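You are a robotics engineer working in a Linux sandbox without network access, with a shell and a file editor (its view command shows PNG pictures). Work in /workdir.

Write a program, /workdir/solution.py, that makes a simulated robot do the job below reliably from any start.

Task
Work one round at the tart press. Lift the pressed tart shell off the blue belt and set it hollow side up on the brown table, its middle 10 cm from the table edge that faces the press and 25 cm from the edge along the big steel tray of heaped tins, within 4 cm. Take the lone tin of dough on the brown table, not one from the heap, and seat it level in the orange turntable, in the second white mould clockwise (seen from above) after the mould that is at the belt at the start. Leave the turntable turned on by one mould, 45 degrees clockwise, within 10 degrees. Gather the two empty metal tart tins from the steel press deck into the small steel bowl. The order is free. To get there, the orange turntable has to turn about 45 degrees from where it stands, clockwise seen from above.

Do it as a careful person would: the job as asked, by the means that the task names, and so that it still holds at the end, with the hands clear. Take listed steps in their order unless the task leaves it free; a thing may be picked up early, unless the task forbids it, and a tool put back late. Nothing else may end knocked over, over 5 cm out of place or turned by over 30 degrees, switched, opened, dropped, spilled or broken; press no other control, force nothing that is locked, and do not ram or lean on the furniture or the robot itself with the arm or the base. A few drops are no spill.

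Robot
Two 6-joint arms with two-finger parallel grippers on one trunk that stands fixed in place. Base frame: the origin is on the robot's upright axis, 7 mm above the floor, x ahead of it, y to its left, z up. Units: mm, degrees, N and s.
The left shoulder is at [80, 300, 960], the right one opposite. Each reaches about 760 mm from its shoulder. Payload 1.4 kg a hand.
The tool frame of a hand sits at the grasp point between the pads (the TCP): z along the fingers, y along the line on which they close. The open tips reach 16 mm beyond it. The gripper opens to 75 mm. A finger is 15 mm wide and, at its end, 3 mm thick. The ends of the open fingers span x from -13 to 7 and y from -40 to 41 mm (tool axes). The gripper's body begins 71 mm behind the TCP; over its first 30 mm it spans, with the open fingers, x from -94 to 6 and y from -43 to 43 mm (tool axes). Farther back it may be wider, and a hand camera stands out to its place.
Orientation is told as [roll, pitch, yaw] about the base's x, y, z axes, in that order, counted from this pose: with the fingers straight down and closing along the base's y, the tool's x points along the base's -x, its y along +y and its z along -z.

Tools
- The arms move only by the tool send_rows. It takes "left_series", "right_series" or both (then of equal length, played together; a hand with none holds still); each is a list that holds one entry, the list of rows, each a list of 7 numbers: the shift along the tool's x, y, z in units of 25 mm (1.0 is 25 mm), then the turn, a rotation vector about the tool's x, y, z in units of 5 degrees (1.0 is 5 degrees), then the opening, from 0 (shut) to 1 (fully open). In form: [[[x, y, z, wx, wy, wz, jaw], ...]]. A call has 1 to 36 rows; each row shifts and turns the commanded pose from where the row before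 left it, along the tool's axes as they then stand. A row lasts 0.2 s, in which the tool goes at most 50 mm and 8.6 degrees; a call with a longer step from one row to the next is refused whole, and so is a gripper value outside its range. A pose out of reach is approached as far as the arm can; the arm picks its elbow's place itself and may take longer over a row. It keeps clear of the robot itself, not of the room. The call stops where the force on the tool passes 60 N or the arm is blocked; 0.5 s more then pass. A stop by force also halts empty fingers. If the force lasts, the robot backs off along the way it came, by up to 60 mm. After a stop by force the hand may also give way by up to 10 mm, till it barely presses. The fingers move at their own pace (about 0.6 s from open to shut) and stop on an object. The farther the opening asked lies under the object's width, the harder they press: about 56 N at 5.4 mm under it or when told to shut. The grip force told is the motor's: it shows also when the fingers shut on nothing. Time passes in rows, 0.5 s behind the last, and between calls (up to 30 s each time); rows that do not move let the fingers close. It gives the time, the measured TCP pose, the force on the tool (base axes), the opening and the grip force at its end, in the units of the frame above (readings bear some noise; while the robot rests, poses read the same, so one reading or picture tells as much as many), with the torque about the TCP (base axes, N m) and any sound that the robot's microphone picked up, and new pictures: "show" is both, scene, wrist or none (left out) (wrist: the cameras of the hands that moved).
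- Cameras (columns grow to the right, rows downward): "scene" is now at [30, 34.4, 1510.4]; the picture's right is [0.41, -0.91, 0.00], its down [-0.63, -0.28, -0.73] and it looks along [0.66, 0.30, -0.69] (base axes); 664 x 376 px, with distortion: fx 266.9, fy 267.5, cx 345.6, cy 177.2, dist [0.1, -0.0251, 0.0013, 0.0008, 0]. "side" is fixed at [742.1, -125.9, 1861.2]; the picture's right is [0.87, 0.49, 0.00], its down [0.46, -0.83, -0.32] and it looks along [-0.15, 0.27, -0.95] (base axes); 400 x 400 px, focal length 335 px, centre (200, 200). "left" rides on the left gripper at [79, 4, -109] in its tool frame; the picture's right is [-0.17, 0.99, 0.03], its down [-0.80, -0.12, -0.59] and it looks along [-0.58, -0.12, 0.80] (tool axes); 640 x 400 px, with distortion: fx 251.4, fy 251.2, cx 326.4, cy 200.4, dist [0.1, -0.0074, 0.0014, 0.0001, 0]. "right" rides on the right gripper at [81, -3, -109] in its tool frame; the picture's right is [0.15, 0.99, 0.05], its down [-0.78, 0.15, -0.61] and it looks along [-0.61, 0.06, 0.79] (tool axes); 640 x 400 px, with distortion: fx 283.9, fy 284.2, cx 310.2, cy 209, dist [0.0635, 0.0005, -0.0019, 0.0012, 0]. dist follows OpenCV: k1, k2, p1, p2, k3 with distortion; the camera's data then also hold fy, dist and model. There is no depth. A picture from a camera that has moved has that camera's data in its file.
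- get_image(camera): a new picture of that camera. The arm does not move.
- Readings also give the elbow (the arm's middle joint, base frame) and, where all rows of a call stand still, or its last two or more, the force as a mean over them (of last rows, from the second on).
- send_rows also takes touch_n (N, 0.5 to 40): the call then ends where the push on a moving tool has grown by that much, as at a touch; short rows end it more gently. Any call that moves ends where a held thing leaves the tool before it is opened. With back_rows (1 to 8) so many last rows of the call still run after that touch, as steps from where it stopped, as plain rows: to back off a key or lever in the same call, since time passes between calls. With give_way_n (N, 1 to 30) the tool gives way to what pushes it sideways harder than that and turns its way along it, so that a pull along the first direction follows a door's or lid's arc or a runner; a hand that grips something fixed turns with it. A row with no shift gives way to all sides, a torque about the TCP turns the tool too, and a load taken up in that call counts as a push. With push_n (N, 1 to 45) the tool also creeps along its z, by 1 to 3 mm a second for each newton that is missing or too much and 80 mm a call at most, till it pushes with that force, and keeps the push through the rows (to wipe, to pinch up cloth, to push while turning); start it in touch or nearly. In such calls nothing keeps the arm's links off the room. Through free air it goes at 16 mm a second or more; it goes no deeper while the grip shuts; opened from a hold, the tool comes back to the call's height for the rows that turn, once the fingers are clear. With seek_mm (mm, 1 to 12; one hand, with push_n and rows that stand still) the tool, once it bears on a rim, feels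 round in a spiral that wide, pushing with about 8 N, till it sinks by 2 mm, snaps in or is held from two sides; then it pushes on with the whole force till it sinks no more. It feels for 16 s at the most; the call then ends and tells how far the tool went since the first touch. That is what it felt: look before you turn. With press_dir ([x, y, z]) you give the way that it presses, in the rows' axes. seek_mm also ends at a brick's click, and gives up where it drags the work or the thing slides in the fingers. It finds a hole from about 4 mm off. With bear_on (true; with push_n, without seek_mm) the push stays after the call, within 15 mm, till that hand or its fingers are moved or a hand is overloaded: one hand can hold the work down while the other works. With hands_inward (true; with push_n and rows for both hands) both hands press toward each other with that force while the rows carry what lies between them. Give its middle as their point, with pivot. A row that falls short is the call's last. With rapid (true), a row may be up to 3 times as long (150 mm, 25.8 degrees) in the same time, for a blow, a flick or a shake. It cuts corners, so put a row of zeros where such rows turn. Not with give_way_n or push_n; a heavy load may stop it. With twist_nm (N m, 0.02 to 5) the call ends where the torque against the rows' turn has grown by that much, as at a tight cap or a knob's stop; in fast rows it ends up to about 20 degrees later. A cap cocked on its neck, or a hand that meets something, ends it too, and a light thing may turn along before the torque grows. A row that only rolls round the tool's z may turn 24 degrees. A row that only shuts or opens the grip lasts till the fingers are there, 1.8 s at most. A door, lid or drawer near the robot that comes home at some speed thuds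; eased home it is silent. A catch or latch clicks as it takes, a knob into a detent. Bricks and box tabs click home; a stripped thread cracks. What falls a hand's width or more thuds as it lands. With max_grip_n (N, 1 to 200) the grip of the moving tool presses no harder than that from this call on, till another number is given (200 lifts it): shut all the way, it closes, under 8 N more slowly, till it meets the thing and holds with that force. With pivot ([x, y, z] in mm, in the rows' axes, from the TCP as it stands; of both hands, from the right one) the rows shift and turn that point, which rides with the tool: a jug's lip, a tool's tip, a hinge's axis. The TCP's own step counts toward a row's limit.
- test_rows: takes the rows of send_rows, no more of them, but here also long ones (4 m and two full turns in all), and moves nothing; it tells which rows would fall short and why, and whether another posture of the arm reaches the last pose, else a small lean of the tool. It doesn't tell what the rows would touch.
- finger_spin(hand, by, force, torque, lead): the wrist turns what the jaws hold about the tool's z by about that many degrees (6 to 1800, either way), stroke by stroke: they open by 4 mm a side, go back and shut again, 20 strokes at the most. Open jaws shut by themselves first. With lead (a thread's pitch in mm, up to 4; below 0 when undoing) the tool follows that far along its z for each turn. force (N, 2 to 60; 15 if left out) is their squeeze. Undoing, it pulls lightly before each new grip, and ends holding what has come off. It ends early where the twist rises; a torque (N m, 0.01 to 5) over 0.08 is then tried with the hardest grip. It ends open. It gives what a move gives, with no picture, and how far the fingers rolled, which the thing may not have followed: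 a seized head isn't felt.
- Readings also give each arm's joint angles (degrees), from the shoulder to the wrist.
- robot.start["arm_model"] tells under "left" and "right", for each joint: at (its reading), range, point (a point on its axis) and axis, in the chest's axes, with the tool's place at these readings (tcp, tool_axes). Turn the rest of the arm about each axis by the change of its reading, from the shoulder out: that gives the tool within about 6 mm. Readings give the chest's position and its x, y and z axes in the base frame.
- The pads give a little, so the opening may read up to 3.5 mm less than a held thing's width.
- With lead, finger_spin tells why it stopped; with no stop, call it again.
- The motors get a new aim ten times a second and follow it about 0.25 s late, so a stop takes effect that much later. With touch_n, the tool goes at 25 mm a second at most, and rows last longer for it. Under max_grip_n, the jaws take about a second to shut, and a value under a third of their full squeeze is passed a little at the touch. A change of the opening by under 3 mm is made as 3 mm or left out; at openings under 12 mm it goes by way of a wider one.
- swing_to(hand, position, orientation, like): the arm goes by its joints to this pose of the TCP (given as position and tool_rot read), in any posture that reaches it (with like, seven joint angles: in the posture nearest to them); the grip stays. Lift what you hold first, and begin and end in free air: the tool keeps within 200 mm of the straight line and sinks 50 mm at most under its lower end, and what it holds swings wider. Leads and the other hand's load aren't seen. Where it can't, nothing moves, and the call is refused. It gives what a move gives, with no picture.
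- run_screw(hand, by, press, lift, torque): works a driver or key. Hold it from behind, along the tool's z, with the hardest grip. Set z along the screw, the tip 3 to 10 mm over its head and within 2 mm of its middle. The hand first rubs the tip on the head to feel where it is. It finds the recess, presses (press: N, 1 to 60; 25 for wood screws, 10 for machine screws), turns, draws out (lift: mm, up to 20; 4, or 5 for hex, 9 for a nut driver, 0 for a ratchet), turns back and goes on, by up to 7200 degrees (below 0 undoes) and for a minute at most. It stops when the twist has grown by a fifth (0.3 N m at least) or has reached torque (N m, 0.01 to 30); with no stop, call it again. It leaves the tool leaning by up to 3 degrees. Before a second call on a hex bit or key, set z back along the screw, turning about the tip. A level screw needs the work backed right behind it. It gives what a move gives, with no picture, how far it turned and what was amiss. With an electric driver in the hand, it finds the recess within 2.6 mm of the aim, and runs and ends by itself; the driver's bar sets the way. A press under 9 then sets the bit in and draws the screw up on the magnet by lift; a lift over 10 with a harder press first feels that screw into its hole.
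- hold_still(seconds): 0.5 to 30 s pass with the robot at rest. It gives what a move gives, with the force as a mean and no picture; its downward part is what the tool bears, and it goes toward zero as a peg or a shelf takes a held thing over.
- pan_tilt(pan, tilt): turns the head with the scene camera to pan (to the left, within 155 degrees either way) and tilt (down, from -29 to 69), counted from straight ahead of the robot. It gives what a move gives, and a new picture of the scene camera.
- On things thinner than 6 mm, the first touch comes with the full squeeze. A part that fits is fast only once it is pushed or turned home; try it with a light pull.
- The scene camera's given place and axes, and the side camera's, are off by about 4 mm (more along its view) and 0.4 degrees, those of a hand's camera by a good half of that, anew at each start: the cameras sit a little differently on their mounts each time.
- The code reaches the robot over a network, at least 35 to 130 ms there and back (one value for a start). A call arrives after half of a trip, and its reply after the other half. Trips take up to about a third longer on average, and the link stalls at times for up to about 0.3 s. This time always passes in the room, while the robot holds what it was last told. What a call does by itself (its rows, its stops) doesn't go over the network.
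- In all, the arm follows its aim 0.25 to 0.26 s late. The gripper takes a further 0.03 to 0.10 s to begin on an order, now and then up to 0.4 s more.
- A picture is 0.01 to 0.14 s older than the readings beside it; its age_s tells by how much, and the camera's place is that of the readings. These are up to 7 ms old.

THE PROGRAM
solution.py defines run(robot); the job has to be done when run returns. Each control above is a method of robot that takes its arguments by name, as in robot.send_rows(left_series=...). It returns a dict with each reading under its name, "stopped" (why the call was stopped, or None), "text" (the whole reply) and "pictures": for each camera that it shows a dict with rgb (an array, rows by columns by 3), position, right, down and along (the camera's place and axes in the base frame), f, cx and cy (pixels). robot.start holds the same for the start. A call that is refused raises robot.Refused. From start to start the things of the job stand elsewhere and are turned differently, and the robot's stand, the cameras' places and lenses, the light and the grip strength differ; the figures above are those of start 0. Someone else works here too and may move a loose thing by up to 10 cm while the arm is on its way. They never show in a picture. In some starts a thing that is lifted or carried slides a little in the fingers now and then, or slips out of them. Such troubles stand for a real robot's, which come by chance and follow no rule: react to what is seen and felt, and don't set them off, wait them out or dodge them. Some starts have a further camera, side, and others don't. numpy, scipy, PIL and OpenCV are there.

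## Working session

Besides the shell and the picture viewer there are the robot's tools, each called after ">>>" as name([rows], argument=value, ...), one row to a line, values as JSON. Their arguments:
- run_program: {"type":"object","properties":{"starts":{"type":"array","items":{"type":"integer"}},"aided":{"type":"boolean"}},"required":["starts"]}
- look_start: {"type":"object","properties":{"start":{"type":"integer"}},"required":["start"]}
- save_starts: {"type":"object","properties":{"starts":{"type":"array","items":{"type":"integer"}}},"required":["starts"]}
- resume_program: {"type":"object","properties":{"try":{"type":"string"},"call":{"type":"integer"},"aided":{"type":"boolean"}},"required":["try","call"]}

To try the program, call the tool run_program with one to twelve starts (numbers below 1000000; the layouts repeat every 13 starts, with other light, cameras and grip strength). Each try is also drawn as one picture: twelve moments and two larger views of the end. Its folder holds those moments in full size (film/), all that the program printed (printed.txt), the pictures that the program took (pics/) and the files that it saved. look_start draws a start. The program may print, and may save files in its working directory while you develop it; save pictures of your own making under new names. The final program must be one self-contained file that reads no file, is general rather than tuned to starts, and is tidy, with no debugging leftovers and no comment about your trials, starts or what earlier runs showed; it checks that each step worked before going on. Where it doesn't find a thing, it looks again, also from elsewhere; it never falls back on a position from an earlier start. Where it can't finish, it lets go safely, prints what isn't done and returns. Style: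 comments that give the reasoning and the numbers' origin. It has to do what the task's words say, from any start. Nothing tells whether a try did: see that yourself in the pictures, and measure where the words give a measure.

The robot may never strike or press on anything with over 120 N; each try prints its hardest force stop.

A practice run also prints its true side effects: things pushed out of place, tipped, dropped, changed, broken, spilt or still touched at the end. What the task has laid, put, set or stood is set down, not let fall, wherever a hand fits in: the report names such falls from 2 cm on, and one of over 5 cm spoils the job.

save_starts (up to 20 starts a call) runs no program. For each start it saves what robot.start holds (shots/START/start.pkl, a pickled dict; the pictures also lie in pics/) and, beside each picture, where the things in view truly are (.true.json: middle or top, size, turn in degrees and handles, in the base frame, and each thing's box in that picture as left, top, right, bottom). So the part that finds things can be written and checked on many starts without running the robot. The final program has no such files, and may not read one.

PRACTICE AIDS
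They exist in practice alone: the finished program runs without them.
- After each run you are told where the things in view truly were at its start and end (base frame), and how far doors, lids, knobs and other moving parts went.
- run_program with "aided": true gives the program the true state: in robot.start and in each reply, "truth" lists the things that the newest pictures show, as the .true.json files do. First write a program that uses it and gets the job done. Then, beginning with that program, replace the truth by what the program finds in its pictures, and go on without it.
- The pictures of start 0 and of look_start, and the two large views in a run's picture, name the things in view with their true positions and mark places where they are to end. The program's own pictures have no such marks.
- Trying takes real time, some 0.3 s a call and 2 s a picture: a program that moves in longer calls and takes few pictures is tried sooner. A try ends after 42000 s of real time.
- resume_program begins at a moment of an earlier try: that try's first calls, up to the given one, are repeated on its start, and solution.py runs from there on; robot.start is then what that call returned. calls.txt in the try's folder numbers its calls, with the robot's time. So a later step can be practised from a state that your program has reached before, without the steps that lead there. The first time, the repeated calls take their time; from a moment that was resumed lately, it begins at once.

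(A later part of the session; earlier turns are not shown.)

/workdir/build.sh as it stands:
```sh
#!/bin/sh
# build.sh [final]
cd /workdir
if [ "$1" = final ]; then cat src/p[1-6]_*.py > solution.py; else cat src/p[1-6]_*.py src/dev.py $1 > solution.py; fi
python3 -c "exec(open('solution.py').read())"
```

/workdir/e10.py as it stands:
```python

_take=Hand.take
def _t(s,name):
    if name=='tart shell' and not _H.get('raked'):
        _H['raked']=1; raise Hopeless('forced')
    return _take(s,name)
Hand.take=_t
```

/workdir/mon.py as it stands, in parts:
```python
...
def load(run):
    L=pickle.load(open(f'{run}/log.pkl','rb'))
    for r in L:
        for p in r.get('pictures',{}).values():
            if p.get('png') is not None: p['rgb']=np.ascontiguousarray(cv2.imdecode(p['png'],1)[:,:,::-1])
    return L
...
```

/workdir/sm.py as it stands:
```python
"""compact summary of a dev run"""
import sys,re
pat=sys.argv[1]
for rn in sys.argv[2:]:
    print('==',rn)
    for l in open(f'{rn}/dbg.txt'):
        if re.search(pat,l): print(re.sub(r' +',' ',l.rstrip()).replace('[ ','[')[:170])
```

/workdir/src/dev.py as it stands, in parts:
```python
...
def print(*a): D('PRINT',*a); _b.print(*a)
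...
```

>>> run_program(starts=[35,36,37,38,39,40,41,42,43,44,45,46])

```text
start 35: the program ran to its end; ended at 253 s after 142 calls; force stops 0; side effects: none; picture: runs/026_start35/film.png
truly, at the start (base frame, mm): tart shell middle [773.0, 305.0, 859.0], turned -131.0 degrees; brown table top [758.0, 16.0, 794.0], turned -128.0 degrees; tin of dough middle [670.0, 131.0, 801.0], turned 170.0 degrees; front mould top [391.0, 456.0, 851.0], turned -128.0 degrees; orange turntable middle [469.0, 566.0, 835.0], turned to -0.0 degrees (shut 0.0, open 360.0); browned tart tin middle [472.0, 344.0, 801.0], turned -129.0 degrees; small steel bowl middle [672.0, -34.0, 824.0], turned -146.0 degrees; browned tart tin middle [609.0, 336.0, 801.0], turned 51.0 degrees; tin of dough middle [406.0, -273.0, 827.0], turned 57.0 degrees; tin of dough middle [446.0, -308.0, 826.0], turned 97.0 degrees; tin of dough middle [408.0, -357.0, 821.0], turned 145.0 degrees; tin of dough middle [409.0, -357.0, 806.0], turned -127.0 degrees; tin of dough middle [454.0, -297.0, 806.0], turned -135.0 degrees; tin of dough middle [459.0, -244.0, 842.0], turned -97.0 degrees; tin of dough middle [353.0, -252.0, 811.0], turned 127.0 degrees; tin of dough middle [399.0, -240.0, 806.0], turned -166.0 degrees
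truly, at the end (base frame, mm): tart shell middle [714.0, 129.0, 801.0], turned -153.0 degrees; brown table top [758.0, 16.0, 794.0], turned -128.0 degrees; tin of dough middle [335.0, 551.0, 858.0], turned 162.0 degrees; front mould top [335.0, 550.0, 851.0], turned -176.0 degrees; orange turntable middle [469.0, 566.0, 835.0], turned to 48.0 degrees (shut 0.0, open 360.0); browned tart tin middle [672.0, -35.0, 805.0], turned 163.0 degrees; small steel bowl middle [672.0, -34.0, 824.0], turned -146.0 degrees; browned tart tin middle [673.0, -36.0, 810.0], turned -10.0 degrees; tin of dough middle [406.0, -273.0, 827.0], turned 57.0 degrees; tin of dough middle [446.0, -308.0, 826.0], turned 97.0 degrees; tin of dough middle [408.0, -357.0, 821.0], turned 145.0 degrees; tin of dough middle [409.0, -357.0, 806.0], turned -127.0 degrees; tin of dough middle [454.0, -297.0, 806.0], turned -135.0 degrees; tin of dough middle [459.0, -244.0, 842.0], turned -97.0 degrees; tin of dough middle [353.0, -252.0, 811.0], turned 127.0 degrees; tin of dough middle [399.0, -240.0, 806.0], turned -166.0 degrees
truly, parts that move: orange turntable turns from 0 (shut) to 360 (open) degrees: -0 at the start, -0 to 48 on the way, 48 at the end; third ejector pin slides from 0 (shut) to 14 (open) mm: -0 at the start, -0 to -0 on the way, -0 at the end; second ejector pin slides from 0 (shut) to 14 (open) mm: -0 at the start, -0 to -0 on the way, -0 at the end
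The round is done.

start 36: the program ran to its end; ended at 265 s after 148 calls; force stops 0; side effects: none; picture: runs/026_start36/film.png
truly, at the start (base frame, mm): tart shell middle [801.0, 249.0, 856.0], turned -141.0 degrees; brown table top [754.0, -61.0, 791.0], turned -135.0 degrees; tin of dough middle [668.0, 70.0, 798.0], turned -170.0 degrees; front mould top [440.0, 419.0, 848.0], turned -135.0 degrees; orange turntable middle [530.0, 519.0, 832.0], turned to -0.0 degrees (shut 0.0, open 360.0); browned tart tin middle [492.0, 296.0, 798.0], turned 132.0 degrees; small steel bowl middle [688.0, -119.0, 821.0], turned 3.0 degrees; browned tart tin middle [639.0, 285.0, 798.0], turned -74.0 degrees; tin of dough middle [427.0, -285.0, 839.0], turned -104.0 degrees; tin of dough middle [371.0, -307.0, 824.0], turned 50.0 degrees; tin of dough middle [407.0, -346.0, 823.0], turned 90.0 degrees; tin of dough middle [399.0, -255.0, 819.0], turned -54.0 degrees; tin of dough middle [443.0, -291.0, 814.0], turned 7.0 degrees; tin of dough middle [368.0, -274.0, 804.0], turned -173.0 degrees; tin of dough middle [417.0, -336.0, 804.0], turned -142.0 degrees; tin of dough middle [480.0, -347.0, 847.0], turned -54.0 degrees
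truly, at the end (base frame, mm): tart shell middle [727.0, 59.0, 798.0], turned -159.0 degrees; brown table top [754.0, -61.0, 791.0], turned -135.0 degrees; tin of dough middle [393.0, 512.0, 856.0], turned -176.0 degrees; front mould top [395.0, 512.0, 848.0], turned -180.0 degrees; orange turntable middle [530.0, 519.0, 832.0], turned to 44.8 degrees (shut 0.0, open 360.0); browned tart tin middle [685.0, -118.0, 802.0], turned 87.0 degrees; small steel bowl middle [685.0, -118.0, 821.0], turned 3.0 degrees; browned tart tin middle [685.0, -118.0, 806.0], turned -129.0 degrees; tin of dough middle [427.0, -285.0, 839.0], turned -104.0 degrees; tin of dough middle [371.0, -307.0, 824.0], turned 50.0 degrees; tin of dough middle [407.0, -346.0, 823.0], turned 90.0 degrees; tin of dough middle [399.0, -255.0, 819.0], turned -54.0 degrees; tin of dough middle [443.0, -291.0, 814.0], turned 7.0 degrees; tin of dough middle [368.0, -274.0, 804.0], turned -173.0 degrees; tin of dough middle [417.0, -336.0, 804.0], turned -142.0 degrees; tin of dough middle [480.0, -347.0, 847.0], turned -54.0 degrees
truly, parts that move: orange turntable turns from 0 (shut) to 360 (open) degrees: -0 at the start, -0 to 44.8 on the way, 44.8 at the end; third ejector pin slides from 0 (shut) to 14 (open) mm: -0 at the start, -0 to -0 on the way, -0 at the end; second ejector pin slides from 0 (shut) to 14 (open) mm: -0 at the start, -0 to -0 on the way, -0 at the end
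The round is done.

start 37: the program ran to its end; ended at 257 s after 152 calls; force stops 0; side effects: none; picture: runs/026_start37/film.png
truly, at the start (base frame, mm): tart shell middle [760.0, 261.0, 860.0], turned -137.0 degrees; brown table top [742.0, -44.0, 795.0], turned -132.0 degrees; tin of dough middle [637.0, 47.0, 802.0], turned 94.0 degrees; front mould top [404.0, 419.0, 852.0], turned -132.0 degrees; orange turntable middle [489.0, 524.0, 835.0], turned to -0.0 degrees (shut 0.0, open 360.0); browned tart tin middle [459.0, 295.0, 801.0], turned -22.0 degrees; small steel bowl middle [683.0, -113.0, 825.0], turned -128.0 degrees; browned tart tin middle [603.0, 282.0, 801.0], turned -137.0 degrees; tin of dough middle [427.0, -284.0, 842.0], turned -101.0 degrees; tin of dough middle [372.0, -310.0, 828.0], turned 53.0 degrees; tin of dough middle [410.0, -347.0, 827.0], turned 93.0 degrees; tin of dough middle [397.0, -256.0, 822.0], turned -51.0 degrees; tin of dough middle [443.0, -290.0, 817.0], turned 10.0 degrees; tin of dough middle [419.0, -336.0, 807.0], turned -139.0 degrees; tin of dough middle [368.0, -277.0, 807.0], turned -170.0 degrees; tin of dough middle [483.0, -344.0, 850.0], turned -51.0 degrees
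truly, at the end (base frame, mm): tart shell middle [709.0, 68.0, 802.0], turned -155.0 degrees; brown table top [742.0, -44.0, 795.0], turned -132.0 degrees; tin of dough middle [356.0, 514.0, 859.0], turned 88.0 degrees; front mould top [354.0, 514.0, 852.0], turned -179.0 degrees; orange turntable middle [489.0, 524.0, 835.0], turned to 47.1 degrees (shut 0.0, open 360.0); browned tart tin middle [680.0, -111.0, 805.0], turned -105.0 degrees; small steel bowl middle [680.0, -111.0, 825.0], turned -129.0 degrees; browned tart tin middle [682.0, -110.0, 811.0], turned 160.0 degrees; tin of dough middle [427.0, -284.0, 842.0], turned -101.0 degrees; tin of dough middle [372.0, -310.0, 828.0], turned 53.0 degrees; tin of dough middle [410.0, -347.0, 827.0], turned 93.0 degrees; tin of dough middle [397.0, -256.0, 822.0], turned -51.0 degrees; tin of dough middle [443.0, -290.0, 817.0], turned 10.0 degrees; tin of dough middle [419.0, -336.0, 807.0], turned -139.0 degrees; tin of dough middle [368.0, -277.0, 807.0], turned -170.0 degrees; tin of dough middle [483.0, -344.0, 850.0], turned -51.0 degrees
truly, parts that move: orange turntable turns from 0 (shut) to 360 (open) degrees: -0 at the start, -0 to 47.1 on the way, 47.1 at the end; third ejector pin slides from 0 (shut) to 14 (open) mm: -0 at the start, -0 to -0 on the way, -0 at the end; second ejector pin slides from 0 (shut) to 14 (open) mm: -0 at the start, -0 to -0 on the way, -0 at the end
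The round is done.

start 38: the program ran to its end; ended at 281 s after 158 calls; force stops 0; side effects: none; picture: runs/026_start38/film.png
truly, at the start (base frame, mm): tart shell middle [747.0, 311.0, 855.0], turned -135.0 degrees; brown table top [706.0, 18.0, 790.0], turned -133.0 degrees; tin of dough middle [636.0, 158.0, 798.0], turned -18.0 degrees; front mould top [376.0, 486.0, 848.0], turned -133.0 degrees; orange turntable middle [462.0, 589.0, 831.0], turned to -0.0 degrees (shut 0.0, open 360.0); browned tart tin middle [468.0, 348.0, 797.0], turned -133.0 degrees; small steel bowl middle [620.0, 1.0, 821.0], turned 24.0 degrees; browned tart tin middle [568.0, 363.0, 797.0], turned -58.0 degrees; tin of dough middle [442.0, -278.0, 846.0], turned -52.0 degrees; tin of dough middle [370.0, -280.0, 823.0], turned 92.0 degrees; tin of dough middle [451.0, -291.0, 832.0], turned 90.0 degrees; tin of dough middle [444.0, -351.0, 845.0], turned 71.0 degrees; tin of dough middle [401.0, -363.0, 821.0], turned 61.0 degrees; tin of dough middle [379.0, -269.0, 803.0], turned -140.0 degrees; tin of dough middle [450.0, -263.0, 817.0], turned 156.0 degrees; tin of dough middle [403.0, -351.0, 803.0], turned 60.0 degrees
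truly, at the end (base frame, mm): tart shell middle [674.0, 132.0, 798.0], turned -147.0 degrees; brown table top [706.0, 18.0, 790.0], turned -133.0 degrees; tin of dough middle [328.0, 578.0, 855.0], turned 4.0 degrees; front mould top [328.0, 578.0, 848.0], turned -178.0 degrees; orange turntable middle [462.0, 589.0, 831.0], turned to 45.3 degrees (shut 0.0, open 360.0); browned tart tin middle [619.0, 1.0, 801.0], turned -171.0 degrees; small steel bowl middle [619.0, 1.0, 821.0], turned 24.0 degrees; browned tart tin middle [619.0, 1.0, 805.0], turned -99.0 degrees; tin of dough middle [442.0, -278.0, 846.0], turned -52.0 degrees; tin of dough middle [370.0, -280.0, 823.0], turned 92.0 degrees; tin of dough middle [451.0, -291.0, 832.0], turned 90.0 degrees; tin of dough middle [444.0, -351.0, 845.0], turned 71.0 degrees; tin of dough middle [401.0, -363.0, 821.0], turned 61.0 degrees; tin of dough middle [379.0, -269.0, 803.0], turned -140.0 degrees; tin of dough middle [450.0, -263.0, 817.0], turned 156.0 degrees; tin of dough middle [403.0, -351.0, 803.0], turned 60.0 degrees
truly, parts that move: orange turntable turns from 0 (shut) to 360 (open) degrees: -0 at the start, -0 to 45.3 on the way, 45.3 at the end; third ejector pin slides from 0 (shut) to 14 (open) mm: -0 at the start, -0 to -0 on the way, -0 at the end; second ejector pin slides from 0 (shut) to 14 (open) mm: -0 at the start, -0 to -0 on the way, -0 at the end
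Trouble: the tin of dough does not show where it was.
The round is done.

start 39: the program ran to its end; ended at 260 s after 147 calls; force stops 0; side effects: none; picture: runs/026_start39/film.png
truly, at the start (base frame, mm): tart shell middle [767.0, 242.0, 859.0], turned -144.0 degrees; brown table top [718.0, -60.0, 793.0], turned -138.0 degrees; tin of dough middle [645.0, 74.0, 801.0], turned -23.0 degrees; front mould top [428.0, 435.0, 851.0], turned -138.0 degrees; orange turntable middle [523.0, 531.0, 834.0], turned to -0.0 degrees (shut 0.0, open 360.0); browned tart tin middle [484.0, 299.0, 800.0], turned 138.0 degrees; small steel bowl middle [590.0, -85.0, 824.0], turned -45.0 degrees; browned tart tin middle [600.0, 309.0, 800.0], turned -139.0 degrees; tin of dough middle [430.0, -332.0, 849.0], turned -56.0 degrees; tin of dough middle [381.0, -267.0, 841.0], turned -106.0 degrees; tin of dough middle [396.0, -274.0, 816.0], turned 4.0 degrees; tin of dough middle [358.0, -328.0, 826.0], turned 87.0 degrees; tin of dough middle [437.0, -345.0, 835.0], turned 85.0 degrees; tin of dough middle [439.0, -317.0, 820.0], turned 151.0 degrees; tin of dough middle [367.0, -318.0, 806.0], turned -145.0 degrees; tin of dough middle [441.0, -320.0, 806.0], turned -128.0 degrees
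truly, at the end (base frame, mm): tart shell middle [693.0, 57.0, 801.0], turned -158.0 degrees; brown table top [718.0, -60.0, 793.0], turned -138.0 degrees; tin of dough middle [387.0, 530.0, 858.0], turned -28.0 degrees; front mould top [388.0, 529.0, 851.0], turned 178.0 degrees; orange turntable middle [523.0, 531.0, 834.0], turned to 44.7 degrees (shut 0.0, open 360.0); browned tart tin middle [589.0, -84.0, 804.0], turned 89.0 degrees; small steel bowl middle [589.0, -84.0, 824.0], turned -45.0 degrees; browned tart tin middle [589.0, -84.0, 808.0], turned 125.0 degrees; tin of dough middle [430.0, -332.0, 849.0], turned -56.0 degrees; tin of dough middle [381.0, -267.0, 841.0], turned -106.0 degrees; tin of dough middle [396.0, -274.0, 816.0], turned 4.0 degrees; tin of dough middle [358.0, -328.0, 826.0], turned 87.0 degrees; tin of dough middle [437.0, -345.0, 835.0], turned 85.0 degrees; tin of dough middle [439.0, -317.0, 820.0], turned 151.0 degrees; tin of dough middle [367.0, -318.0, 806.0], turned -145.0 degrees; tin of dough middle [441.0, -320.0, 806.0], turned -128.0 degrees
truly, parts that move: orange turntable turns from 0 (shut) to 360 (open) degrees: -0 at the start, -0 to 44.7 on the way, 44.7 at the end; third ejector pin slides from 0 (shut) to 14 (open) mm: -0 at the start, -0 to -0 on the way, -0 at the end; second ejector pin slides from 0 (shut) to 14 (open) mm: -0 at the start, -0 to -0 on the way, -0 at the end
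The round is done.

start 40: the program ran to its end; ended at 269 s after 148 calls; force stops 0; side effects: none; picture: runs/026_start40/film.png
truly, at the start (base frame, mm): tart shell middle [743.0, 334.0, 869.0], turned -131.0 degrees; brown table top [712.0, 25.0, 804.0], turned -133.0 degrees; tin of dough middle [628.0, 155.0, 811.0], turned -166.0 degrees; front mould top [385.0, 496.0, 861.0], turned -133.0 degrees; orange turntable middle [472.0, 599.0, 844.0], turned to -0.0 degrees (shut 0.0, open 360.0); browned tart tin middle [439.0, 370.0, 810.0], turned -151.0 degrees; small steel bowl middle [596.0, -38.0, 834.0], turned 71.0 degrees; browned tart tin middle [576.0, 372.0, 810.0], turned -58.0 degrees; tin of dough middle [373.0, -269.0, 836.0], turned 92.0 degrees; tin of dough middle [445.0, -268.0, 860.0], turned -52.0 degrees; tin of dough middle [446.0, -341.0, 858.0], turned 70.0 degrees; tin of dough middle [454.0, -281.0, 845.0], turned 90.0 degrees; tin of dough middle [403.0, -353.0, 834.0], turned 60.0 degrees; tin of dough middle [406.0, -340.0, 816.0], turned 60.0 degrees; tin of dough middle [382.0, -259.0, 816.0], turned -140.0 degrees; tin of dough middle [330.0, -315.0, 831.0], turned 140.0 degrees
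truly, at the end (base frame, mm): tart shell middle [682.0, 139.0, 811.0], turned -140.0 degrees; brown table top [712.0, 25.0, 804.0], turned -133.0 degrees; tin of dough middle [336.0, 589.0, 868.0], turned -175.0 degrees; front mould top [338.0, 588.0, 861.0], turned -178.0 degrees; orange turntable middle [472.0, 599.0, 844.0], turned to 45.0 degrees (shut 0.0, open 360.0); browned tart tin middle [595.0, -38.0, 814.0], turned 143.0 degrees; small steel bowl middle [595.0, -38.0, 834.0], turned 71.0 degrees; browned tart tin middle [594.0, -37.0, 820.0], turned -127.0 degrees; tin of dough middle [373.0, -269.0, 836.0], turned 92.0 degrees; tin of dough middle [445.0, -268.0, 860.0], turned -52.0 degrees; tin of dough middle [446.0, -341.0, 858.0], turned 70.0 degrees; tin of dough middle [454.0, -281.0, 845.0], turned 90.0 degrees; tin of dough middle [403.0, -353.0, 834.0], turned 60.0 degrees; tin of dough middle [406.0, -340.0, 816.0], turned 60.0 degrees; tin of dough middle [382.0, -259.0, 816.0], turned -140.0 degrees; tin of dough middle [330.0, -315.0, 831.0], turned 140.0 degrees
truly, parts that move: orange turntable turns from 0 (shut) to 360 (open) degrees: -0 at the start, -0 to 45 on the way, 45 at the end; third ejector pin slides from 0 (shut) to 14 (open) mm: -0 at the start, -0 to -0 on the way, -0 at the end; second ejector pin slides from 0 (shut) to 14 (open) mm: -0 at the start, -0 to -0 on the way, -0 at the end
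The round is done.

start 41: the program ran to its end; ended at 276 s after 152 calls; force stops 0; side effects: none; picture: runs/026_start41/film.png
truly, at the start (base frame, mm): tart shell middle [718.0, 375.0, 859.0], turned -134.0 degrees; brown table top [705.0, 82.0, 795.0], turned -129.0 degrees; tin of dough middle [633.0, 218.0, 802.0], turned -10.0 degrees; front mould top [341.0, 524.0, 852.0], turned -129.0 degrees; orange turntable middle [419.0, 634.0, 835.0], turned to -0.0 degrees (shut 0.0, open 360.0); browned tart tin middle [443.0, 394.0, 801.0], turned -129.0 degrees; small steel bowl middle [582.0, 94.0, 825.0], turned 61.0 degrees; browned tart tin middle [541.0, 416.0, 801.0], turned -54.0 degrees; tin of dough middle [429.0, -321.0, 825.0], turned 65.0 degrees; tin of dough middle [353.0, -289.0, 821.0], turned 145.0 degrees; tin of dough middle [471.0, -305.0, 849.0], turned 75.0 degrees; tin of dough middle [430.0, -308.0, 807.0], turned 64.0 degrees; tin of dough middle [392.0, -240.0, 827.0], turned 96.0 degrees; tin of dough middle [354.0, -289.0, 807.0], turned -128.0 degrees; checked cloth middle [197.0, 645.0, 794.0], its own corners [[164.0, 718.0, 736.0], [105.0, 569.0, 781.0], [263.0, 550.0, 796.0], [281.0, 733.0, 798.0]], 87% lying open; dough crumb middle [255.0, 672.0, 835.0], turned -29.0 degrees
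truly, at the end (base frame, mm): tart shell middle [665.0, 190.0, 802.0], turned -161.0 degrees; brown table top [705.0, 82.0, 795.0], turned -129.0 degrees; tin of dough middle [286.0, 612.0, 859.0], turned -8.0 degrees; orange turntable middle [419.0, 634.0, 835.0], turned to 45.1 degrees (shut 0.0, open 360.0); browned tart tin middle [601.0, 30.0, 805.0], turned -155.0 degrees; small steel bowl middle [601.0, 30.0, 825.0], turned 60.0 degrees; browned tart tin middle [601.0, 30.0, 809.0], turned -119.0 degrees; tin of dough middle [429.0, -321.0, 825.0], turned 65.0 degrees; tin of dough middle [353.0, -289.0, 821.0], turned 145.0 degrees; tin of dough middle [471.0, -305.0, 849.0], turned 75.0 degrees; tin of dough middle [430.0, -308.0, 807.0], turned 64.0 degrees; tin of dough middle [392.0, -240.0, 827.0], turned 96.0 degrees; tin of dough middle [354.0, -289.0, 807.0], turned -128.0 degrees; tin of dough middle [413.0, -328.0, 793.0], turned 125.0 degrees; tin of dough middle [464.0, -233.0, 850.0], turned -47.0 degrees; tin of dough middle [400.0, -229.0, 807.0], turned -135.0 degrees
truly, parts that move: orange turntable turns from 0 (shut) to 360 (open) degrees: -0 at the start, -0 to 45.1 on the way, 45.1 at the end; third ejector pin slides from 0 (shut) to 14 (open) mm: -0 at the start, -0 to -0 on the way, -0 at the end; second ejector pin slides from 0 (shut) to 14 (open) mm: -0 at the start, -0 to -0 on the way, -0 at the end
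Trouble: the bowl does not show where it was.
The round is done.

start 42: the program ran to its end; ended at 252 s after 151 calls; force stops 0; side effects: none; picture: runs/026_start42/film.png
truly, at the start (base frame, mm): tart shell middle [794.0, 237.0, 867.0], turned -134.0 degrees; brown table top [756.0, -68.0, 802.0], turned -134.0 degrees; tin of dough middle [647.0, 28.0, 809.0], turned 128.0 degrees; front mould top [433.0, 405.0, 859.0], turned -134.0 degrees; orange turntable middle [521.0, 508.0, 843.0], turned to -0.0 degrees (shut 0.0, open 360.0); browned tart tin middle [523.0, 266.0, 809.0], turned -134.0 degrees; small steel bowl middle [612.0, -118.0, 833.0], turned -15.0 degrees; browned tart tin middle [623.0, 279.0, 809.0], turned -59.0 degrees; tin of dough middle [434.0, -298.0, 850.0], turned -103.0 degrees; tin of dough middle [378.0, -322.0, 836.0], turned 52.0 degrees; tin of dough middle [405.0, -269.0, 830.0], turned -53.0 degrees; tin of dough middle [375.0, -289.0, 815.0], turned -172.0 degrees; tin of dough middle [415.0, -360.0, 834.0], turned 91.0 degrees; tin of dough middle [449.0, -304.0, 825.0], turned 8.0 degrees; tin of dough middle [424.0, -350.0, 815.0], turned -141.0 degrees; tin of dough middle [392.0, -222.0, 838.0], turned 175.0 degrees
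truly, at the end (base frame, mm): tart shell middle [710.0, 51.0, 809.0], turned -141.0 degrees; brown table top [756.0, -68.0, 802.0], turned -134.0 degrees; tin of dough middle [386.0, 498.0, 867.0], turned 119.0 degrees; front mould top [387.0, 497.0, 859.0], turned -179.0 degrees; orange turntable middle [521.0, 508.0, 843.0], turned to 44.9 degrees (shut 0.0, open 360.0); browned tart tin middle [612.0, -118.0, 813.0], turned -173.0 degrees; small steel bowl middle [611.0, -117.0, 833.0], turned -15.0 degrees; browned tart tin middle [612.0, -118.0, 817.0], turned -137.0 degrees; tin of dough middle [434.0, -298.0, 850.0], turned -103.0 degrees; tin of dough middle [378.0, -322.0, 836.0], turned 52.0 degrees; tin of dough middle [405.0, -269.0, 830.0], turned -53.0 degrees; tin of dough middle [375.0, -289.0, 815.0], turned -172.0 degrees; tin of dough middle [415.0, -360.0, 834.0], turned 91.0 degrees; tin of dough middle [449.0, -304.0, 825.0], turned 8.0 degrees; tin of dough middle [424.0, -350.0, 815.0], turned -141.0 degrees; tin of dough middle [392.0, -222.0, 838.0], turned 175.0 degrees
truly, parts that move: orange turntable turns from 0 (shut) to 360 (open) degrees: -0 at the start, -0 to 44.9 on the way, 44.9 at the end; third ejector pin slides from 0 (shut) to 14 (open) mm: -0 at the start, -0 to -0 on the way, -0 at the end; fourth ejector pin slides from 0 (shut) to 14 (open) mm: -0 at the start, -0 to -0 on the way, -0 at the end
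The round is done.

start 43: the simulator could not run this start; take another

start 44: the simulator could not run this start; take another

start 45: the program ran to its end; ended at 246 s after 149 calls; force stops 0; side effects: none; picture: runs/026_start45/film.png
truly, at the start (base frame, mm): tart shell middle [745.0, 301.0, 872.0], turned -132.0 degrees; brown table top [715.0, -6.0, 807.0], turned -134.0 degrees; tin of dough middle [616.0, 125.0, 814.0], turned 87.0 degrees; front mould top [390.0, 466.0, 864.0], turned -134.0 degrees; orange turntable middle [478.0, 569.0, 847.0], turned to -0.0 degrees (shut 0.0, open 360.0); browned tart tin middle [442.0, 337.0, 813.0], turned 136.0 degrees; small steel bowl middle [667.0, -36.0, 837.0], turned -36.0 degrees; browned tart tin middle [574.0, 327.0, 813.0], turned -22.0 degrees; tin of dough middle [338.0, -261.0, 840.0], turned 52.0 degrees; tin of dough middle [332.0, -344.0, 834.0], turned 140.0 degrees; tin of dough middle [375.0, -299.0, 839.0], turned 91.0 degrees; tin of dough middle [333.0, -344.0, 819.0], turned -133.0 degrees; tin of dough middle [281.0, -291.0, 805.0], turned 4.0 degrees; tin of dough middle [287.0, -235.0, 824.0], turned 122.0 degrees; tin of dough middle [334.0, -345.0, 805.0], turned -9.0 degrees; tin of dough middle [287.0, -289.0, 790.0], turned 70.0 degrees
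truly, at the end (base frame, mm): tart shell middle [688.0, 105.0, 814.0], turned -143.0 degrees; brown table top [715.0, -6.0, 807.0], turned -134.0 degrees; tin of dough middle [345.0, 560.0, 871.0], turned 89.0 degrees; front mould top [343.0, 561.0, 864.0], turned -179.0 degrees; orange turntable middle [478.0, 569.0, 847.0], turned to 45.9 degrees (shut 0.0, open 360.0); browned tart tin middle [666.0, -37.0, 817.0], turned 84.0 degrees; small steel bowl middle [667.0, -37.0, 837.0], turned -38.0 degrees; browned tart tin middle [666.0, -37.0, 821.0], turned -60.0 degrees; tin of dough middle [338.0, -261.0, 840.0], turned 52.0 degrees; tin of dough middle [332.0, -344.0, 834.0], turned 140.0 degrees; tin of dough middle [375.0, -299.0, 839.0], turned 91.0 degrees; tin of dough middle [333.0, -344.0, 819.0], turned -133.0 degrees; tin of dough middle [281.0, -291.0, 805.0], turned 4.0 degrees; tin of dough middle [287.0, -235.0, 824.0], turned 122.0 degrees; tin of dough middle [334.0, -345.0, 805.0], turned -9.0 degrees; tin of dough middle [287.0, -289.0, 790.0], turned 70.0 degrees
truly, parts that move: orange turntable turns from 0 (shut) to 360 (open) degrees: -0 at the start, -0 to 45.9 on the way, 45.9 at the end; third ejector pin slides from 0 (shut) to 14 (open) mm: -0 at the start, -0 to -0 on the way, -0 at the end; second ejector pin slides from 0 (shut) to 14 (open) mm: -0 at the start, -0 to -0 on the way, -0 at the end
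The round is done.

start 46: the simulator could not run this start; take another
```

```bash
cd /workdir && cat > goal.py <<'E'
"""goal.py start:x,y ...  -> true distance of the shell from the table's two edges"""
import json,sys,glob,numpy as np
T={}
for f in glob.glob('shots/*/pics/000_scene.true.json'):
    for t in json.load(open(f))['things']:
        if t['name']=='brown table': T[int(f.split('/')[1])%13]=t
for a in sys.argv[1:]:
    s,p=a.split(':'); t=T[int(s)%13]; c=np.array(t.get('top',t.get('centre')))[:2]; y=np.radians(t.get('turn',t.get('yaw')))
    d=np.array(p.split(','),float)-c; u,v=d@[np.cos(y),np.sin(y)],d@[-np.sin(y),np.cos(y)]
    print(s,'size',t.get('size'),'local',round(u),round(v))
E
python3 goal.py 35:714,129 36:727,59 37:709,68 38:674,132 39:693,57 40:682,139 41:665,190 42:710,51 45:688,105; python3 -c "
import json
print([t for t in json.load(open('shots/0/pics/000_scene.true.json'))['things'] if 'table' in t['name'] or 'place' in t['name']])"; ./build.sh e10.py
```

```text
35 size [340.0, 340.0] local -62 -104
36 size [340.0, 340.0] local -66 -104
37 size [340.0, 340.0] local -61 -99
38 size [340.0, 340.0] local -62 -101
39 size [340.0, 340.0] local -60 -104
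40 size [340.0, 340.0] local -63 -100
41 size [340.0, 340.0] local -59 -99
42 size [340.0, 340.0] local -54 -116
45 size [340.0, 340.0] local -61 -97
[{'name': 'brown table', 'top': [718.0, -60.0, 793.0], 'size': [340.0, 340.0], 'yaw': -138.0}, {'name': 'orange turntable', 'centre': [523.0, 531.0, 834.0], 'moves': 'turns', 'axis': [0.0, 0.0, -1.0], 'pivot': [523.0, 531.0, 823.0], 'now': -0.0, 'shut_open': [0.0, 360.0], 'box': [237, 172, 315, 237]}]
```

>>> run_program(starts=[33,20,36], aided=true)

```text
start 33: the program ran to its end; ended at 277 s after 150 calls; force stops 0; side effects: none; picture: runs/027_start33/film.png
truly, at the start (base frame, mm): tart shell middle [806.0, 235.0, 857.0], turned -135.0 degrees; brown table top [763.0, -74.0, 792.0], turned -135.0 degrees; tin of dough middle [692.0, 67.0, 799.0], turned -58.0 degrees; front mould top [450.0, 405.0, 849.0], turned -135.0 degrees; orange turntable middle [540.0, 506.0, 833.0], turned to -0.0 degrees (shut 0.0, open 360.0); browned tart tin middle [537.0, 265.0, 799.0], turned -135.0 degrees; small steel bowl middle [681.0, -99.0, 822.0], turned -53.0 degrees; browned tart tin middle [637.0, 276.0, 799.0], turned -60.0 degrees; tin of dough middle [437.0, -298.0, 840.0], turned -104.0 degrees; tin of dough middle [381.0, -321.0, 825.0], turned 50.0 degrees; tin of dough middle [408.0, -269.0, 820.0], turned -54.0 degrees; tin of dough middle [378.0, -287.0, 804.0], turned -173.0 degrees; tin of dough middle [417.0, -360.0, 824.0], turned 90.0 degrees; tin of dough middle [452.0, -304.0, 815.0], turned 7.0 degrees; tin of dough middle [426.0, -349.0, 804.0], turned -142.0 degrees; tin of dough middle [330.0, -294.0, 809.0], turned 120.0 degrees
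truly, at the end (base frame, mm): tart shell middle [721.0, 51.0, 799.0], turned -154.0 degrees; brown table top [763.0, -74.0, 792.0], turned -135.0 degrees; tin of dough middle [404.0, 497.0, 856.0], turned -71.0 degrees; front mould top [405.0, 496.0, 849.0], turned -179.0 degrees; orange turntable middle [540.0, 506.0, 833.0], turned to 44.1 degrees (shut 0.0, open 360.0); browned tart tin middle [679.0, -97.0, 803.0], turned 177.0 degrees; small steel bowl middle [679.0, -98.0, 822.0], turned -53.0 degrees; browned tart tin middle [679.0, -97.0, 807.0], turned -147.0 degrees; tin of dough middle [437.0, -298.0, 840.0], turned -104.0 degrees; tin of dough middle [381.0, -321.0, 825.0], turned 50.0 degrees; tin of dough middle [408.0, -269.0, 820.0], turned -54.0 degrees; tin of dough middle [378.0, -287.0, 804.0], turned -173.0 degrees; tin of dough middle [417.0, -360.0, 824.0], turned 90.0 degrees; tin of dough middle [452.0, -304.0, 815.0], turned 7.0 degrees; tin of dough middle [426.0, -349.0, 804.0], turned -142.0 degrees; tin of dough middle [330.0, -294.0, 809.0], turned 120.0 degrees
truly, parts that move: orange turntable turns from 0 (shut) to 360 (open) degrees: -0 at the start, -0 to 44.1 on the way, 44.1 at the end; third ejector pin slides from 0 (shut) to 14 (open) mm: -0 at the start, -0 to -0 on the way, -0 at the end; second ejector pin slides from 0 (shut) to 14 (open) mm: -0 at the start, -0 to -0 on the way, -0 at the end
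The round is done.

start 20: the program ran to its end; ended at 269 s after 160 calls; force stops 0; side effects: none; picture: runs/027_start20/film.png
truly, at the start (base frame, mm): tart shell middle [806.0, 235.0, 857.0], turned -135.0 degrees; brown table top [763.0, -74.0, 792.0], turned -135.0 degrees; tin of dough middle [692.0, 67.0, 799.0], turned -58.0 degrees; front mould top [450.0, 405.0, 849.0], turned -135.0 degrees; orange turntable middle [540.0, 506.0, 833.0], turned to -0.0 degrees (shut 0.0, open 360.0); browned tart tin middle [537.0, 265.0, 799.0], turned -135.0 degrees; small steel bowl middle [681.0, -99.0, 822.0], turned -53.0 degrees; browned tart tin middle [637.0, 276.0, 799.0], turned -60.0 degrees; tin of dough middle [437.0, -298.0, 840.0], turned -104.0 degrees; tin of dough middle [381.0, -321.0, 825.0], turned 50.0 degrees; tin of dough middle [408.0, -269.0, 820.0], turned -54.0 degrees; tin of dough middle [378.0, -287.0, 804.0], turned -173.0 degrees; tin of dough middle [417.0, -360.0, 824.0], turned 90.0 degrees; tin of dough middle [452.0, -304.0, 815.0], turned 7.0 degrees; tin of dough middle [426.0, -350.0, 804.0], turned -142.0 degrees; tin of dough middle [330.0, -294.0, 809.0], turned 120.0 degrees
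truly, at the end (base frame, mm): tart shell middle [719.0, 46.0, 799.0], turned -141.0 degrees; brown table top [763.0, -74.0, 792.0], turned -135.0 degrees; tin of dough middle [404.0, 499.0, 856.0], turned -68.0 degrees; front mould top [405.0, 498.0, 849.0], turned -180.0 degrees; orange turntable middle [540.0, 506.0, 833.0], turned to 44.9 degrees (shut 0.0, open 360.0); browned tart tin middle [680.0, -99.0, 803.0], turned 164.0 degrees; small steel bowl middle [679.0, -98.0, 822.0], turned -54.0 degrees; browned tart tin middle [680.0, -98.0, 807.0], turned -124.0 degrees; tin of dough middle [437.0, -298.0, 840.0], turned -104.0 degrees; tin of dough middle [381.0, -321.0, 825.0], turned 50.0 degrees; tin of dough middle [408.0, -269.0, 820.0], turned -54.0 degrees; tin of dough middle [378.0, -287.0, 804.0], turned -173.0 degrees; tin of dough middle [417.0, -360.0, 824.0], turned 90.0 degrees; tin of dough middle [452.0, -304.0, 815.0], turned 7.0 degrees; tin of dough middle [426.0, -350.0, 804.0], turned -142.0 degrees; tin of dough middle [330.0, -294.0, 809.0], turned 120.0 degrees
truly, parts that move: orange turntable turns from 0 (shut) to 360 (open) degrees: -0 at the start, -0 to 44.9 on the way, 44.9 at the end; third ejector pin slides from 0 (shut) to 14 (open) mm: -0 at the start, -0 to -0 on the way, -0 at the end; fourth ejector pin slides from 0 (shut) to 14 (open) mm: -0 at the start, -0 to -0 on the way, -0 at the end
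Trouble: the first empty tin does not show where it was.
The round is done.

start 36: the program ran to its end; ended at 304 s after 167 calls; force stops 0; side effects: none; picture: runs/027_start36/film.png
truly, at the start (base frame, mm): tart shell middle [801.0, 249.0, 856.0], turned -141.0 degrees; brown table top [754.0, -61.0, 791.0], turned -135.0 degrees; tin of dough middle [668.0, 70.0, 798.0], turned -170.0 degrees; front mould top [440.0, 419.0, 848.0], turned -135.0 degrees; orange turntable middle [530.0, 519.0, 832.0], turned to -0.0 degrees (shut 0.0, open 360.0); browned tart tin middle [492.0, 296.0, 798.0], turned 132.0 degrees; small steel bowl middle [688.0, -119.0, 821.0], turned 3.0 degrees; browned tart tin middle [639.0, 285.0, 798.0], turned -74.0 degrees; tin of dough middle [427.0, -285.0, 839.0], turned -104.0 degrees; tin of dough middle [371.0, -307.0, 824.0], turned 50.0 degrees; tin of dough middle [407.0, -346.0, 823.0], turned 90.0 degrees; tin of dough middle [399.0, -255.0, 819.0], turned -54.0 degrees; tin of dough middle [443.0, -291.0, 814.0], turned 7.0 degrees; tin of dough middle [368.0, -274.0, 804.0], turned -173.0 degrees; tin of dough middle [417.0, -336.0, 804.0], turned -142.0 degrees; tin of dough middle [480.0, -347.0, 847.0], turned -54.0 degrees
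truly, at the end (base frame, mm): tart shell middle [724.0, 54.0, 798.0], turned -158.0 degrees; brown table top [754.0, -61.0, 791.0], turned -135.0 degrees; tin of dough middle [392.0, 513.0, 856.0], turned -179.0 degrees; front mould top [395.0, 513.0, 848.0], turned 180.0 degrees; orange turntable middle [530.0, 519.0, 832.0], turned to 45.3 degrees (shut 0.0, open 360.0); browned tart tin middle [686.0, -119.0, 802.0], turned 81.0 degrees; small steel bowl middle [686.0, -118.0, 821.0], turned 3.0 degrees; browned tart tin middle [686.0, -119.0, 806.0], turned -137.0 degrees; tin of dough middle [427.0, -285.0, 839.0], turned -104.0 degrees; tin of dough middle [371.0, -307.0, 824.0], turned 50.0 degrees; tin of dough middle [407.0, -346.0, 823.0], turned 90.0 degrees; tin of dough middle [399.0, -255.0, 819.0], turned -54.0 degrees; tin of dough middle [443.0, -291.0, 814.0], turned 7.0 degrees; tin of dough middle [368.0, -274.0, 804.0], turned -173.0 degrees; tin of dough middle [417.0, -336.0, 804.0], turned -142.0 degrees; tin of dough middle [480.0, -347.0, 847.0], turned -54.0 degrees
truly, parts that move: orange turntable turns from 0 (shut) to 360 (open) degrees: -0 at the start, -0 to 45.3 on the way, 45.3 at the end; third ejector pin slides from 0 (shut) to 14 (open) mm: -0 at the start, -0 to -0 on the way, -0 at the end; second ejector pin slides from 0 (shut) to 14 (open) mm: -0 at the start, -0 to -0 on the way, -0 at the end
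The round is done.
```

```bash
cd /workdir && python3 sm.py 'spot tart shell' runs/027* | cut -c1-110 | grep -v "14\.[0-9]\] s\|13\.[0-9]\] s"
```

```text
== runs/027_start20
[59] spot tart shell 15 [380.8 -4.1 72.4] s 0.96 lean 2 el 40 true-est [-0.9 -0.5 2.6] tilt 3
[71] spot tart shell 15 [379.8 -2.4 72.2] s 0.95 lean 2 el 39 true-est [-1.4 -2.4 2.8] tilt 3
[74] spot tart shell 15 [380.2 -2.9 72.5] s 0.94 lean 2 el 37 true-est [-1.3 -1.8 2.5] tilt 3
[77] spot tart shell 15 [381.1 -2.3 71.9] s 0.92 lean 2 el 26 true-est [-2.3 -1.5 3. ] tilt 3
== runs/027_start33
[59] spot tart shell 15 [377.1 -3.9 72.3] s 0.96 lean 2 el 41 true-est [3.6 -11.8 -9.9] tilt 3
[92] spot tart shell 15 NONE true-est [72.9 -84. -14.7] tilt 3
[92] spot tart shell 130 [376.4 1.5 72.5] s 0.96 lean 1 el 35 true-est [1.2 -15.2 -10.1] tilt 3
[95] spot tart shell 15 [376.6 1.3 72. ] s 0.93 lean 2 el 36 true-est [1.3 -14.9 -9.6] tilt 3
[97] spot tart shell 15 [376.6 2. 71.6] s 0.92 lean 2 el 25 true-est [0.8 -15.4 -9.2] tilt 3
== runs/027_start36
[63] spot tart shell 15 [381.2 -1.5 71.7] s 0.95 lean 2 el 41 true-est [1.6 -3.3 -3.1] tilt 3
[103] spot tart shell 15 [290. -0.2 76.1] s 0.93 lean 2 el 58 true-est [2.4 -8.5 -3.5] tilt 3
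[106] spot tart shell 15 [291.2 -0.1 75.7] s 0.92 lean 2 el 44 true-est [1.4 -7.7 -3.2] tilt 3
[110] spot tart shell 15 [291.5 -0.2 75.5] s 0.91 lean 2 el 36 true-est [1.3 -7.5 -2.9] tilt 3
```

```bash
cd /workdir && python3 - <<'E'
import mon,numpy as np
L=mon.load('runs/027_start33')
ix=[i for i,r in enumerate(L) if '/rake/' in r['tag']]
print([(i,L[i]['tag'][-12:],L[i].get('left_position'),L[i].get('left_wrist_force'),L[i].get('left_grip_width')) for i in ix])
calls=[L[i]['args']['left_series'][0] for i in ix[3:-1]]
calls=calls[:-1]+[calls[-1][k:k+4] for k in range(0,16,4)]
open('solution.py','w').write(f'''
import numpy as np, cv2
calls={calls}
def run(robot):
    ims=[]
    for rows in calls:
        r=robot.send_rows(left_series=[rows],show="wrist")
        print(r["left_position"],r["left_wrist_force"],[(t["name"][-5:],t["centre"],t.get("tilt")) for t in r["truth"] if t["name"] in ("tart shell","browned tart tin") and t["centre"][2]>830])
        ims.append(np.asarray(r["pictures"]["left"]["rgb"])[70:250,270:440,::-1])
    cv2.imwrite("m.png",np.hstack(ims[-5:]))
''')
print(ix[2])
E
```

```text
[(73, '/rake/travel', [757.2, 251.4, 937.8], [-8.1, 0.8, 0.0], 3.2), (74, '/rake/anchor', [758.3, 251.0, 937.9], [-13.6, 0.4, 1.8], 3.2), (75, 'ke/look/look', None, None, None), (76, 'e/land/slide', [774.3, 236.1, 907.0], [-8.1, 0.1, 2.3], 3.2), (77, '/land/settle', [775.6, 235.5, 906.8], [-3.8, 1.1, 2.0], 3.2), (78, '/land/settle', [775.4, 235.7, 906.9], [-0.1, 0.3, 0.8], 3.2), (79, 'l/rake/slide', [709.2, 307.0, 907.6], [6.0, 0.0, -2.1], 3.2), (80, 'l/rake/slide', [706.1, 310.5, 933.6], [0.3, 0.1, -3.4], 3.2)]
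75
```

>>> resume_program(try="027_start33", call=75, aided=true)

```text
start 33: the program ran to its end; ended at 158 s after 7 calls; force stops 0; side effects: empty tin is still touched; picture: runs/028_start33/film.png
truly, at the start (base frame, mm): tart shell middle [806.0, 235.0, 857.0], turned -135.0 degrees; brown table top [763.0, -74.0, 792.0], turned -135.0 degrees; tin of dough middle [692.0, 67.0, 799.0], turned -58.0 degrees; front mould top [450.0, 405.0, 849.0], turned -135.0 degrees; orange turntable middle [540.0, 506.0, 833.0], turned to -0.0 degrees (shut 0.0, open 360.0); browned tart tin middle [537.0, 265.0, 799.0], turned -135.0 degrees; small steel bowl middle [681.0, -99.0, 822.0], turned -53.0 degrees; browned tart tin middle [637.0, 276.0, 799.0], turned -60.0 degrees; tin of dough middle [437.0, -298.0, 840.0], turned -104.0 degrees; tin of dough middle [381.0, -321.0, 825.0], turned 50.0 degrees; tin of dough middle [408.0, -269.0, 820.0], turned -54.0 degrees; tin of dough middle [378.0, -287.0, 804.0], turned -173.0 degrees; tin of dough middle [417.0, -360.0, 824.0], turned 90.0 degrees; tin of dough middle [452.0, -304.0, 815.0], turned 7.0 degrees; tin of dough middle [426.0, -349.0, 804.0], turned -142.0 degrees; tin of dough middle [330.0, -294.0, 809.0], turned 120.0 degrees
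truly, at the end (base frame, mm): tart shell middle [806.0, 236.0, 857.0], turned -134.0 degrees; brown table top [763.0, -74.0, 792.0], turned -135.0 degrees; tin of dough middle [404.0, 497.0, 856.0], turned -71.0 degrees; front mould top [405.0, 496.0, 849.0], turned -179.0 degrees; orange turntable middle [540.0, 506.0, 833.0], turned to 44.1 degrees (shut 0.0, open 360.0); browned tart tin middle [755.0, 273.0, 887.0], turned 109.0 degrees; small steel bowl middle [681.0, -99.0, 822.0], turned -53.0 degrees; browned tart tin middle [637.0, 276.0, 799.0], turned -60.0 degrees; tin of dough middle [437.0, -298.0, 840.0], turned -104.0 degrees; tin of dough middle [381.0, -321.0, 825.0], turned 50.0 degrees; tin of dough middle [408.0, -269.0, 820.0], turned -54.0 degrees; tin of dough middle [378.0, -287.0, 804.0], turned -173.0 degrees; tin of dough middle [417.0, -360.0, 824.0], turned 90.0 degrees; tin of dough middle [452.0, -304.0, 815.0], turned 7.0 degrees; tin of dough middle [426.0, -349.0, 804.0], turned -142.0 degrees; tin of dough middle [330.0, -294.0, 809.0], turned 120.0 degrees
truly, parts that move: orange turntable turns from 0 (shut) to 360 (open) degrees: -0 at the start, -0 to 44.1 on the way, 44.1 at the end; third ejector pin slides from 0 (shut) to 14 (open) mm: -0 at the start, -0 to -0 on the way, -0 at the end; second ejector pin slides from 0 (shut) to 14 (open) mm: -0 at the start, -0 to -0 on the way, -0 at the end
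[774.3, 235.8, 906.8] [-10.0, 0.4, 1.5] [('shell', [806.0, 235.0, 857.0], 3), ('t tin', [793.0, 237.0, 888.0], 118)]
[774.8, 235.9, 906.6] [-3.2, 1.6, 1.7] [('shell', [806.0, 235.0, 857.0], 3), ('t tin', [794.0, 237.0, 888.0], 118)]
[774.6, 235.8, 906.6] [-1.2, 0.1, 1.6] [('shell', [806.0, 235.0, 857.0], 3), ('t tin', [794.0, 237.0, 888.0], 118)]
[771.6, 239.3, 906.3] [7.3, -1.2, -0.1] [('shell', [806.0, 235.0, 857.0], 3), ('t tin', [791.0, 237.0, 888.0], 120)]
[762.5, 247.4, 910.5] [8.9, -1.4, -1.3] [('shell', [805.0, 237.0, 861.0], 8), ('t tin', [782.0, 244.0, 892.0], 119)]
[749.7, 260.9, 910.0] [9.8, -1.0, -1.6] [('shell', [799.0, 243.0, 871.0], 40), ('t tin', [769.0, 257.0, 891.0], 119)]
[736.1, 276.2, 905.9] [7.5, -1.4, -1.6] [('shell', [806.0, 236.0, 857.0], 3), ('t tin', [755.0, 273.0, 887.0], 118)]
```

```bash
cd /workdir && python3 -c "
import cv2
im=cv2.imread('runs/028_start33/m.png'); cv2.imwrite('tmp/a.png',cv2.resize(im,None,fx=1.7,fy=1.7,interpolation=cv2.INTER_CUBIC))"; ./build.sh
```

```text
(no output)
```

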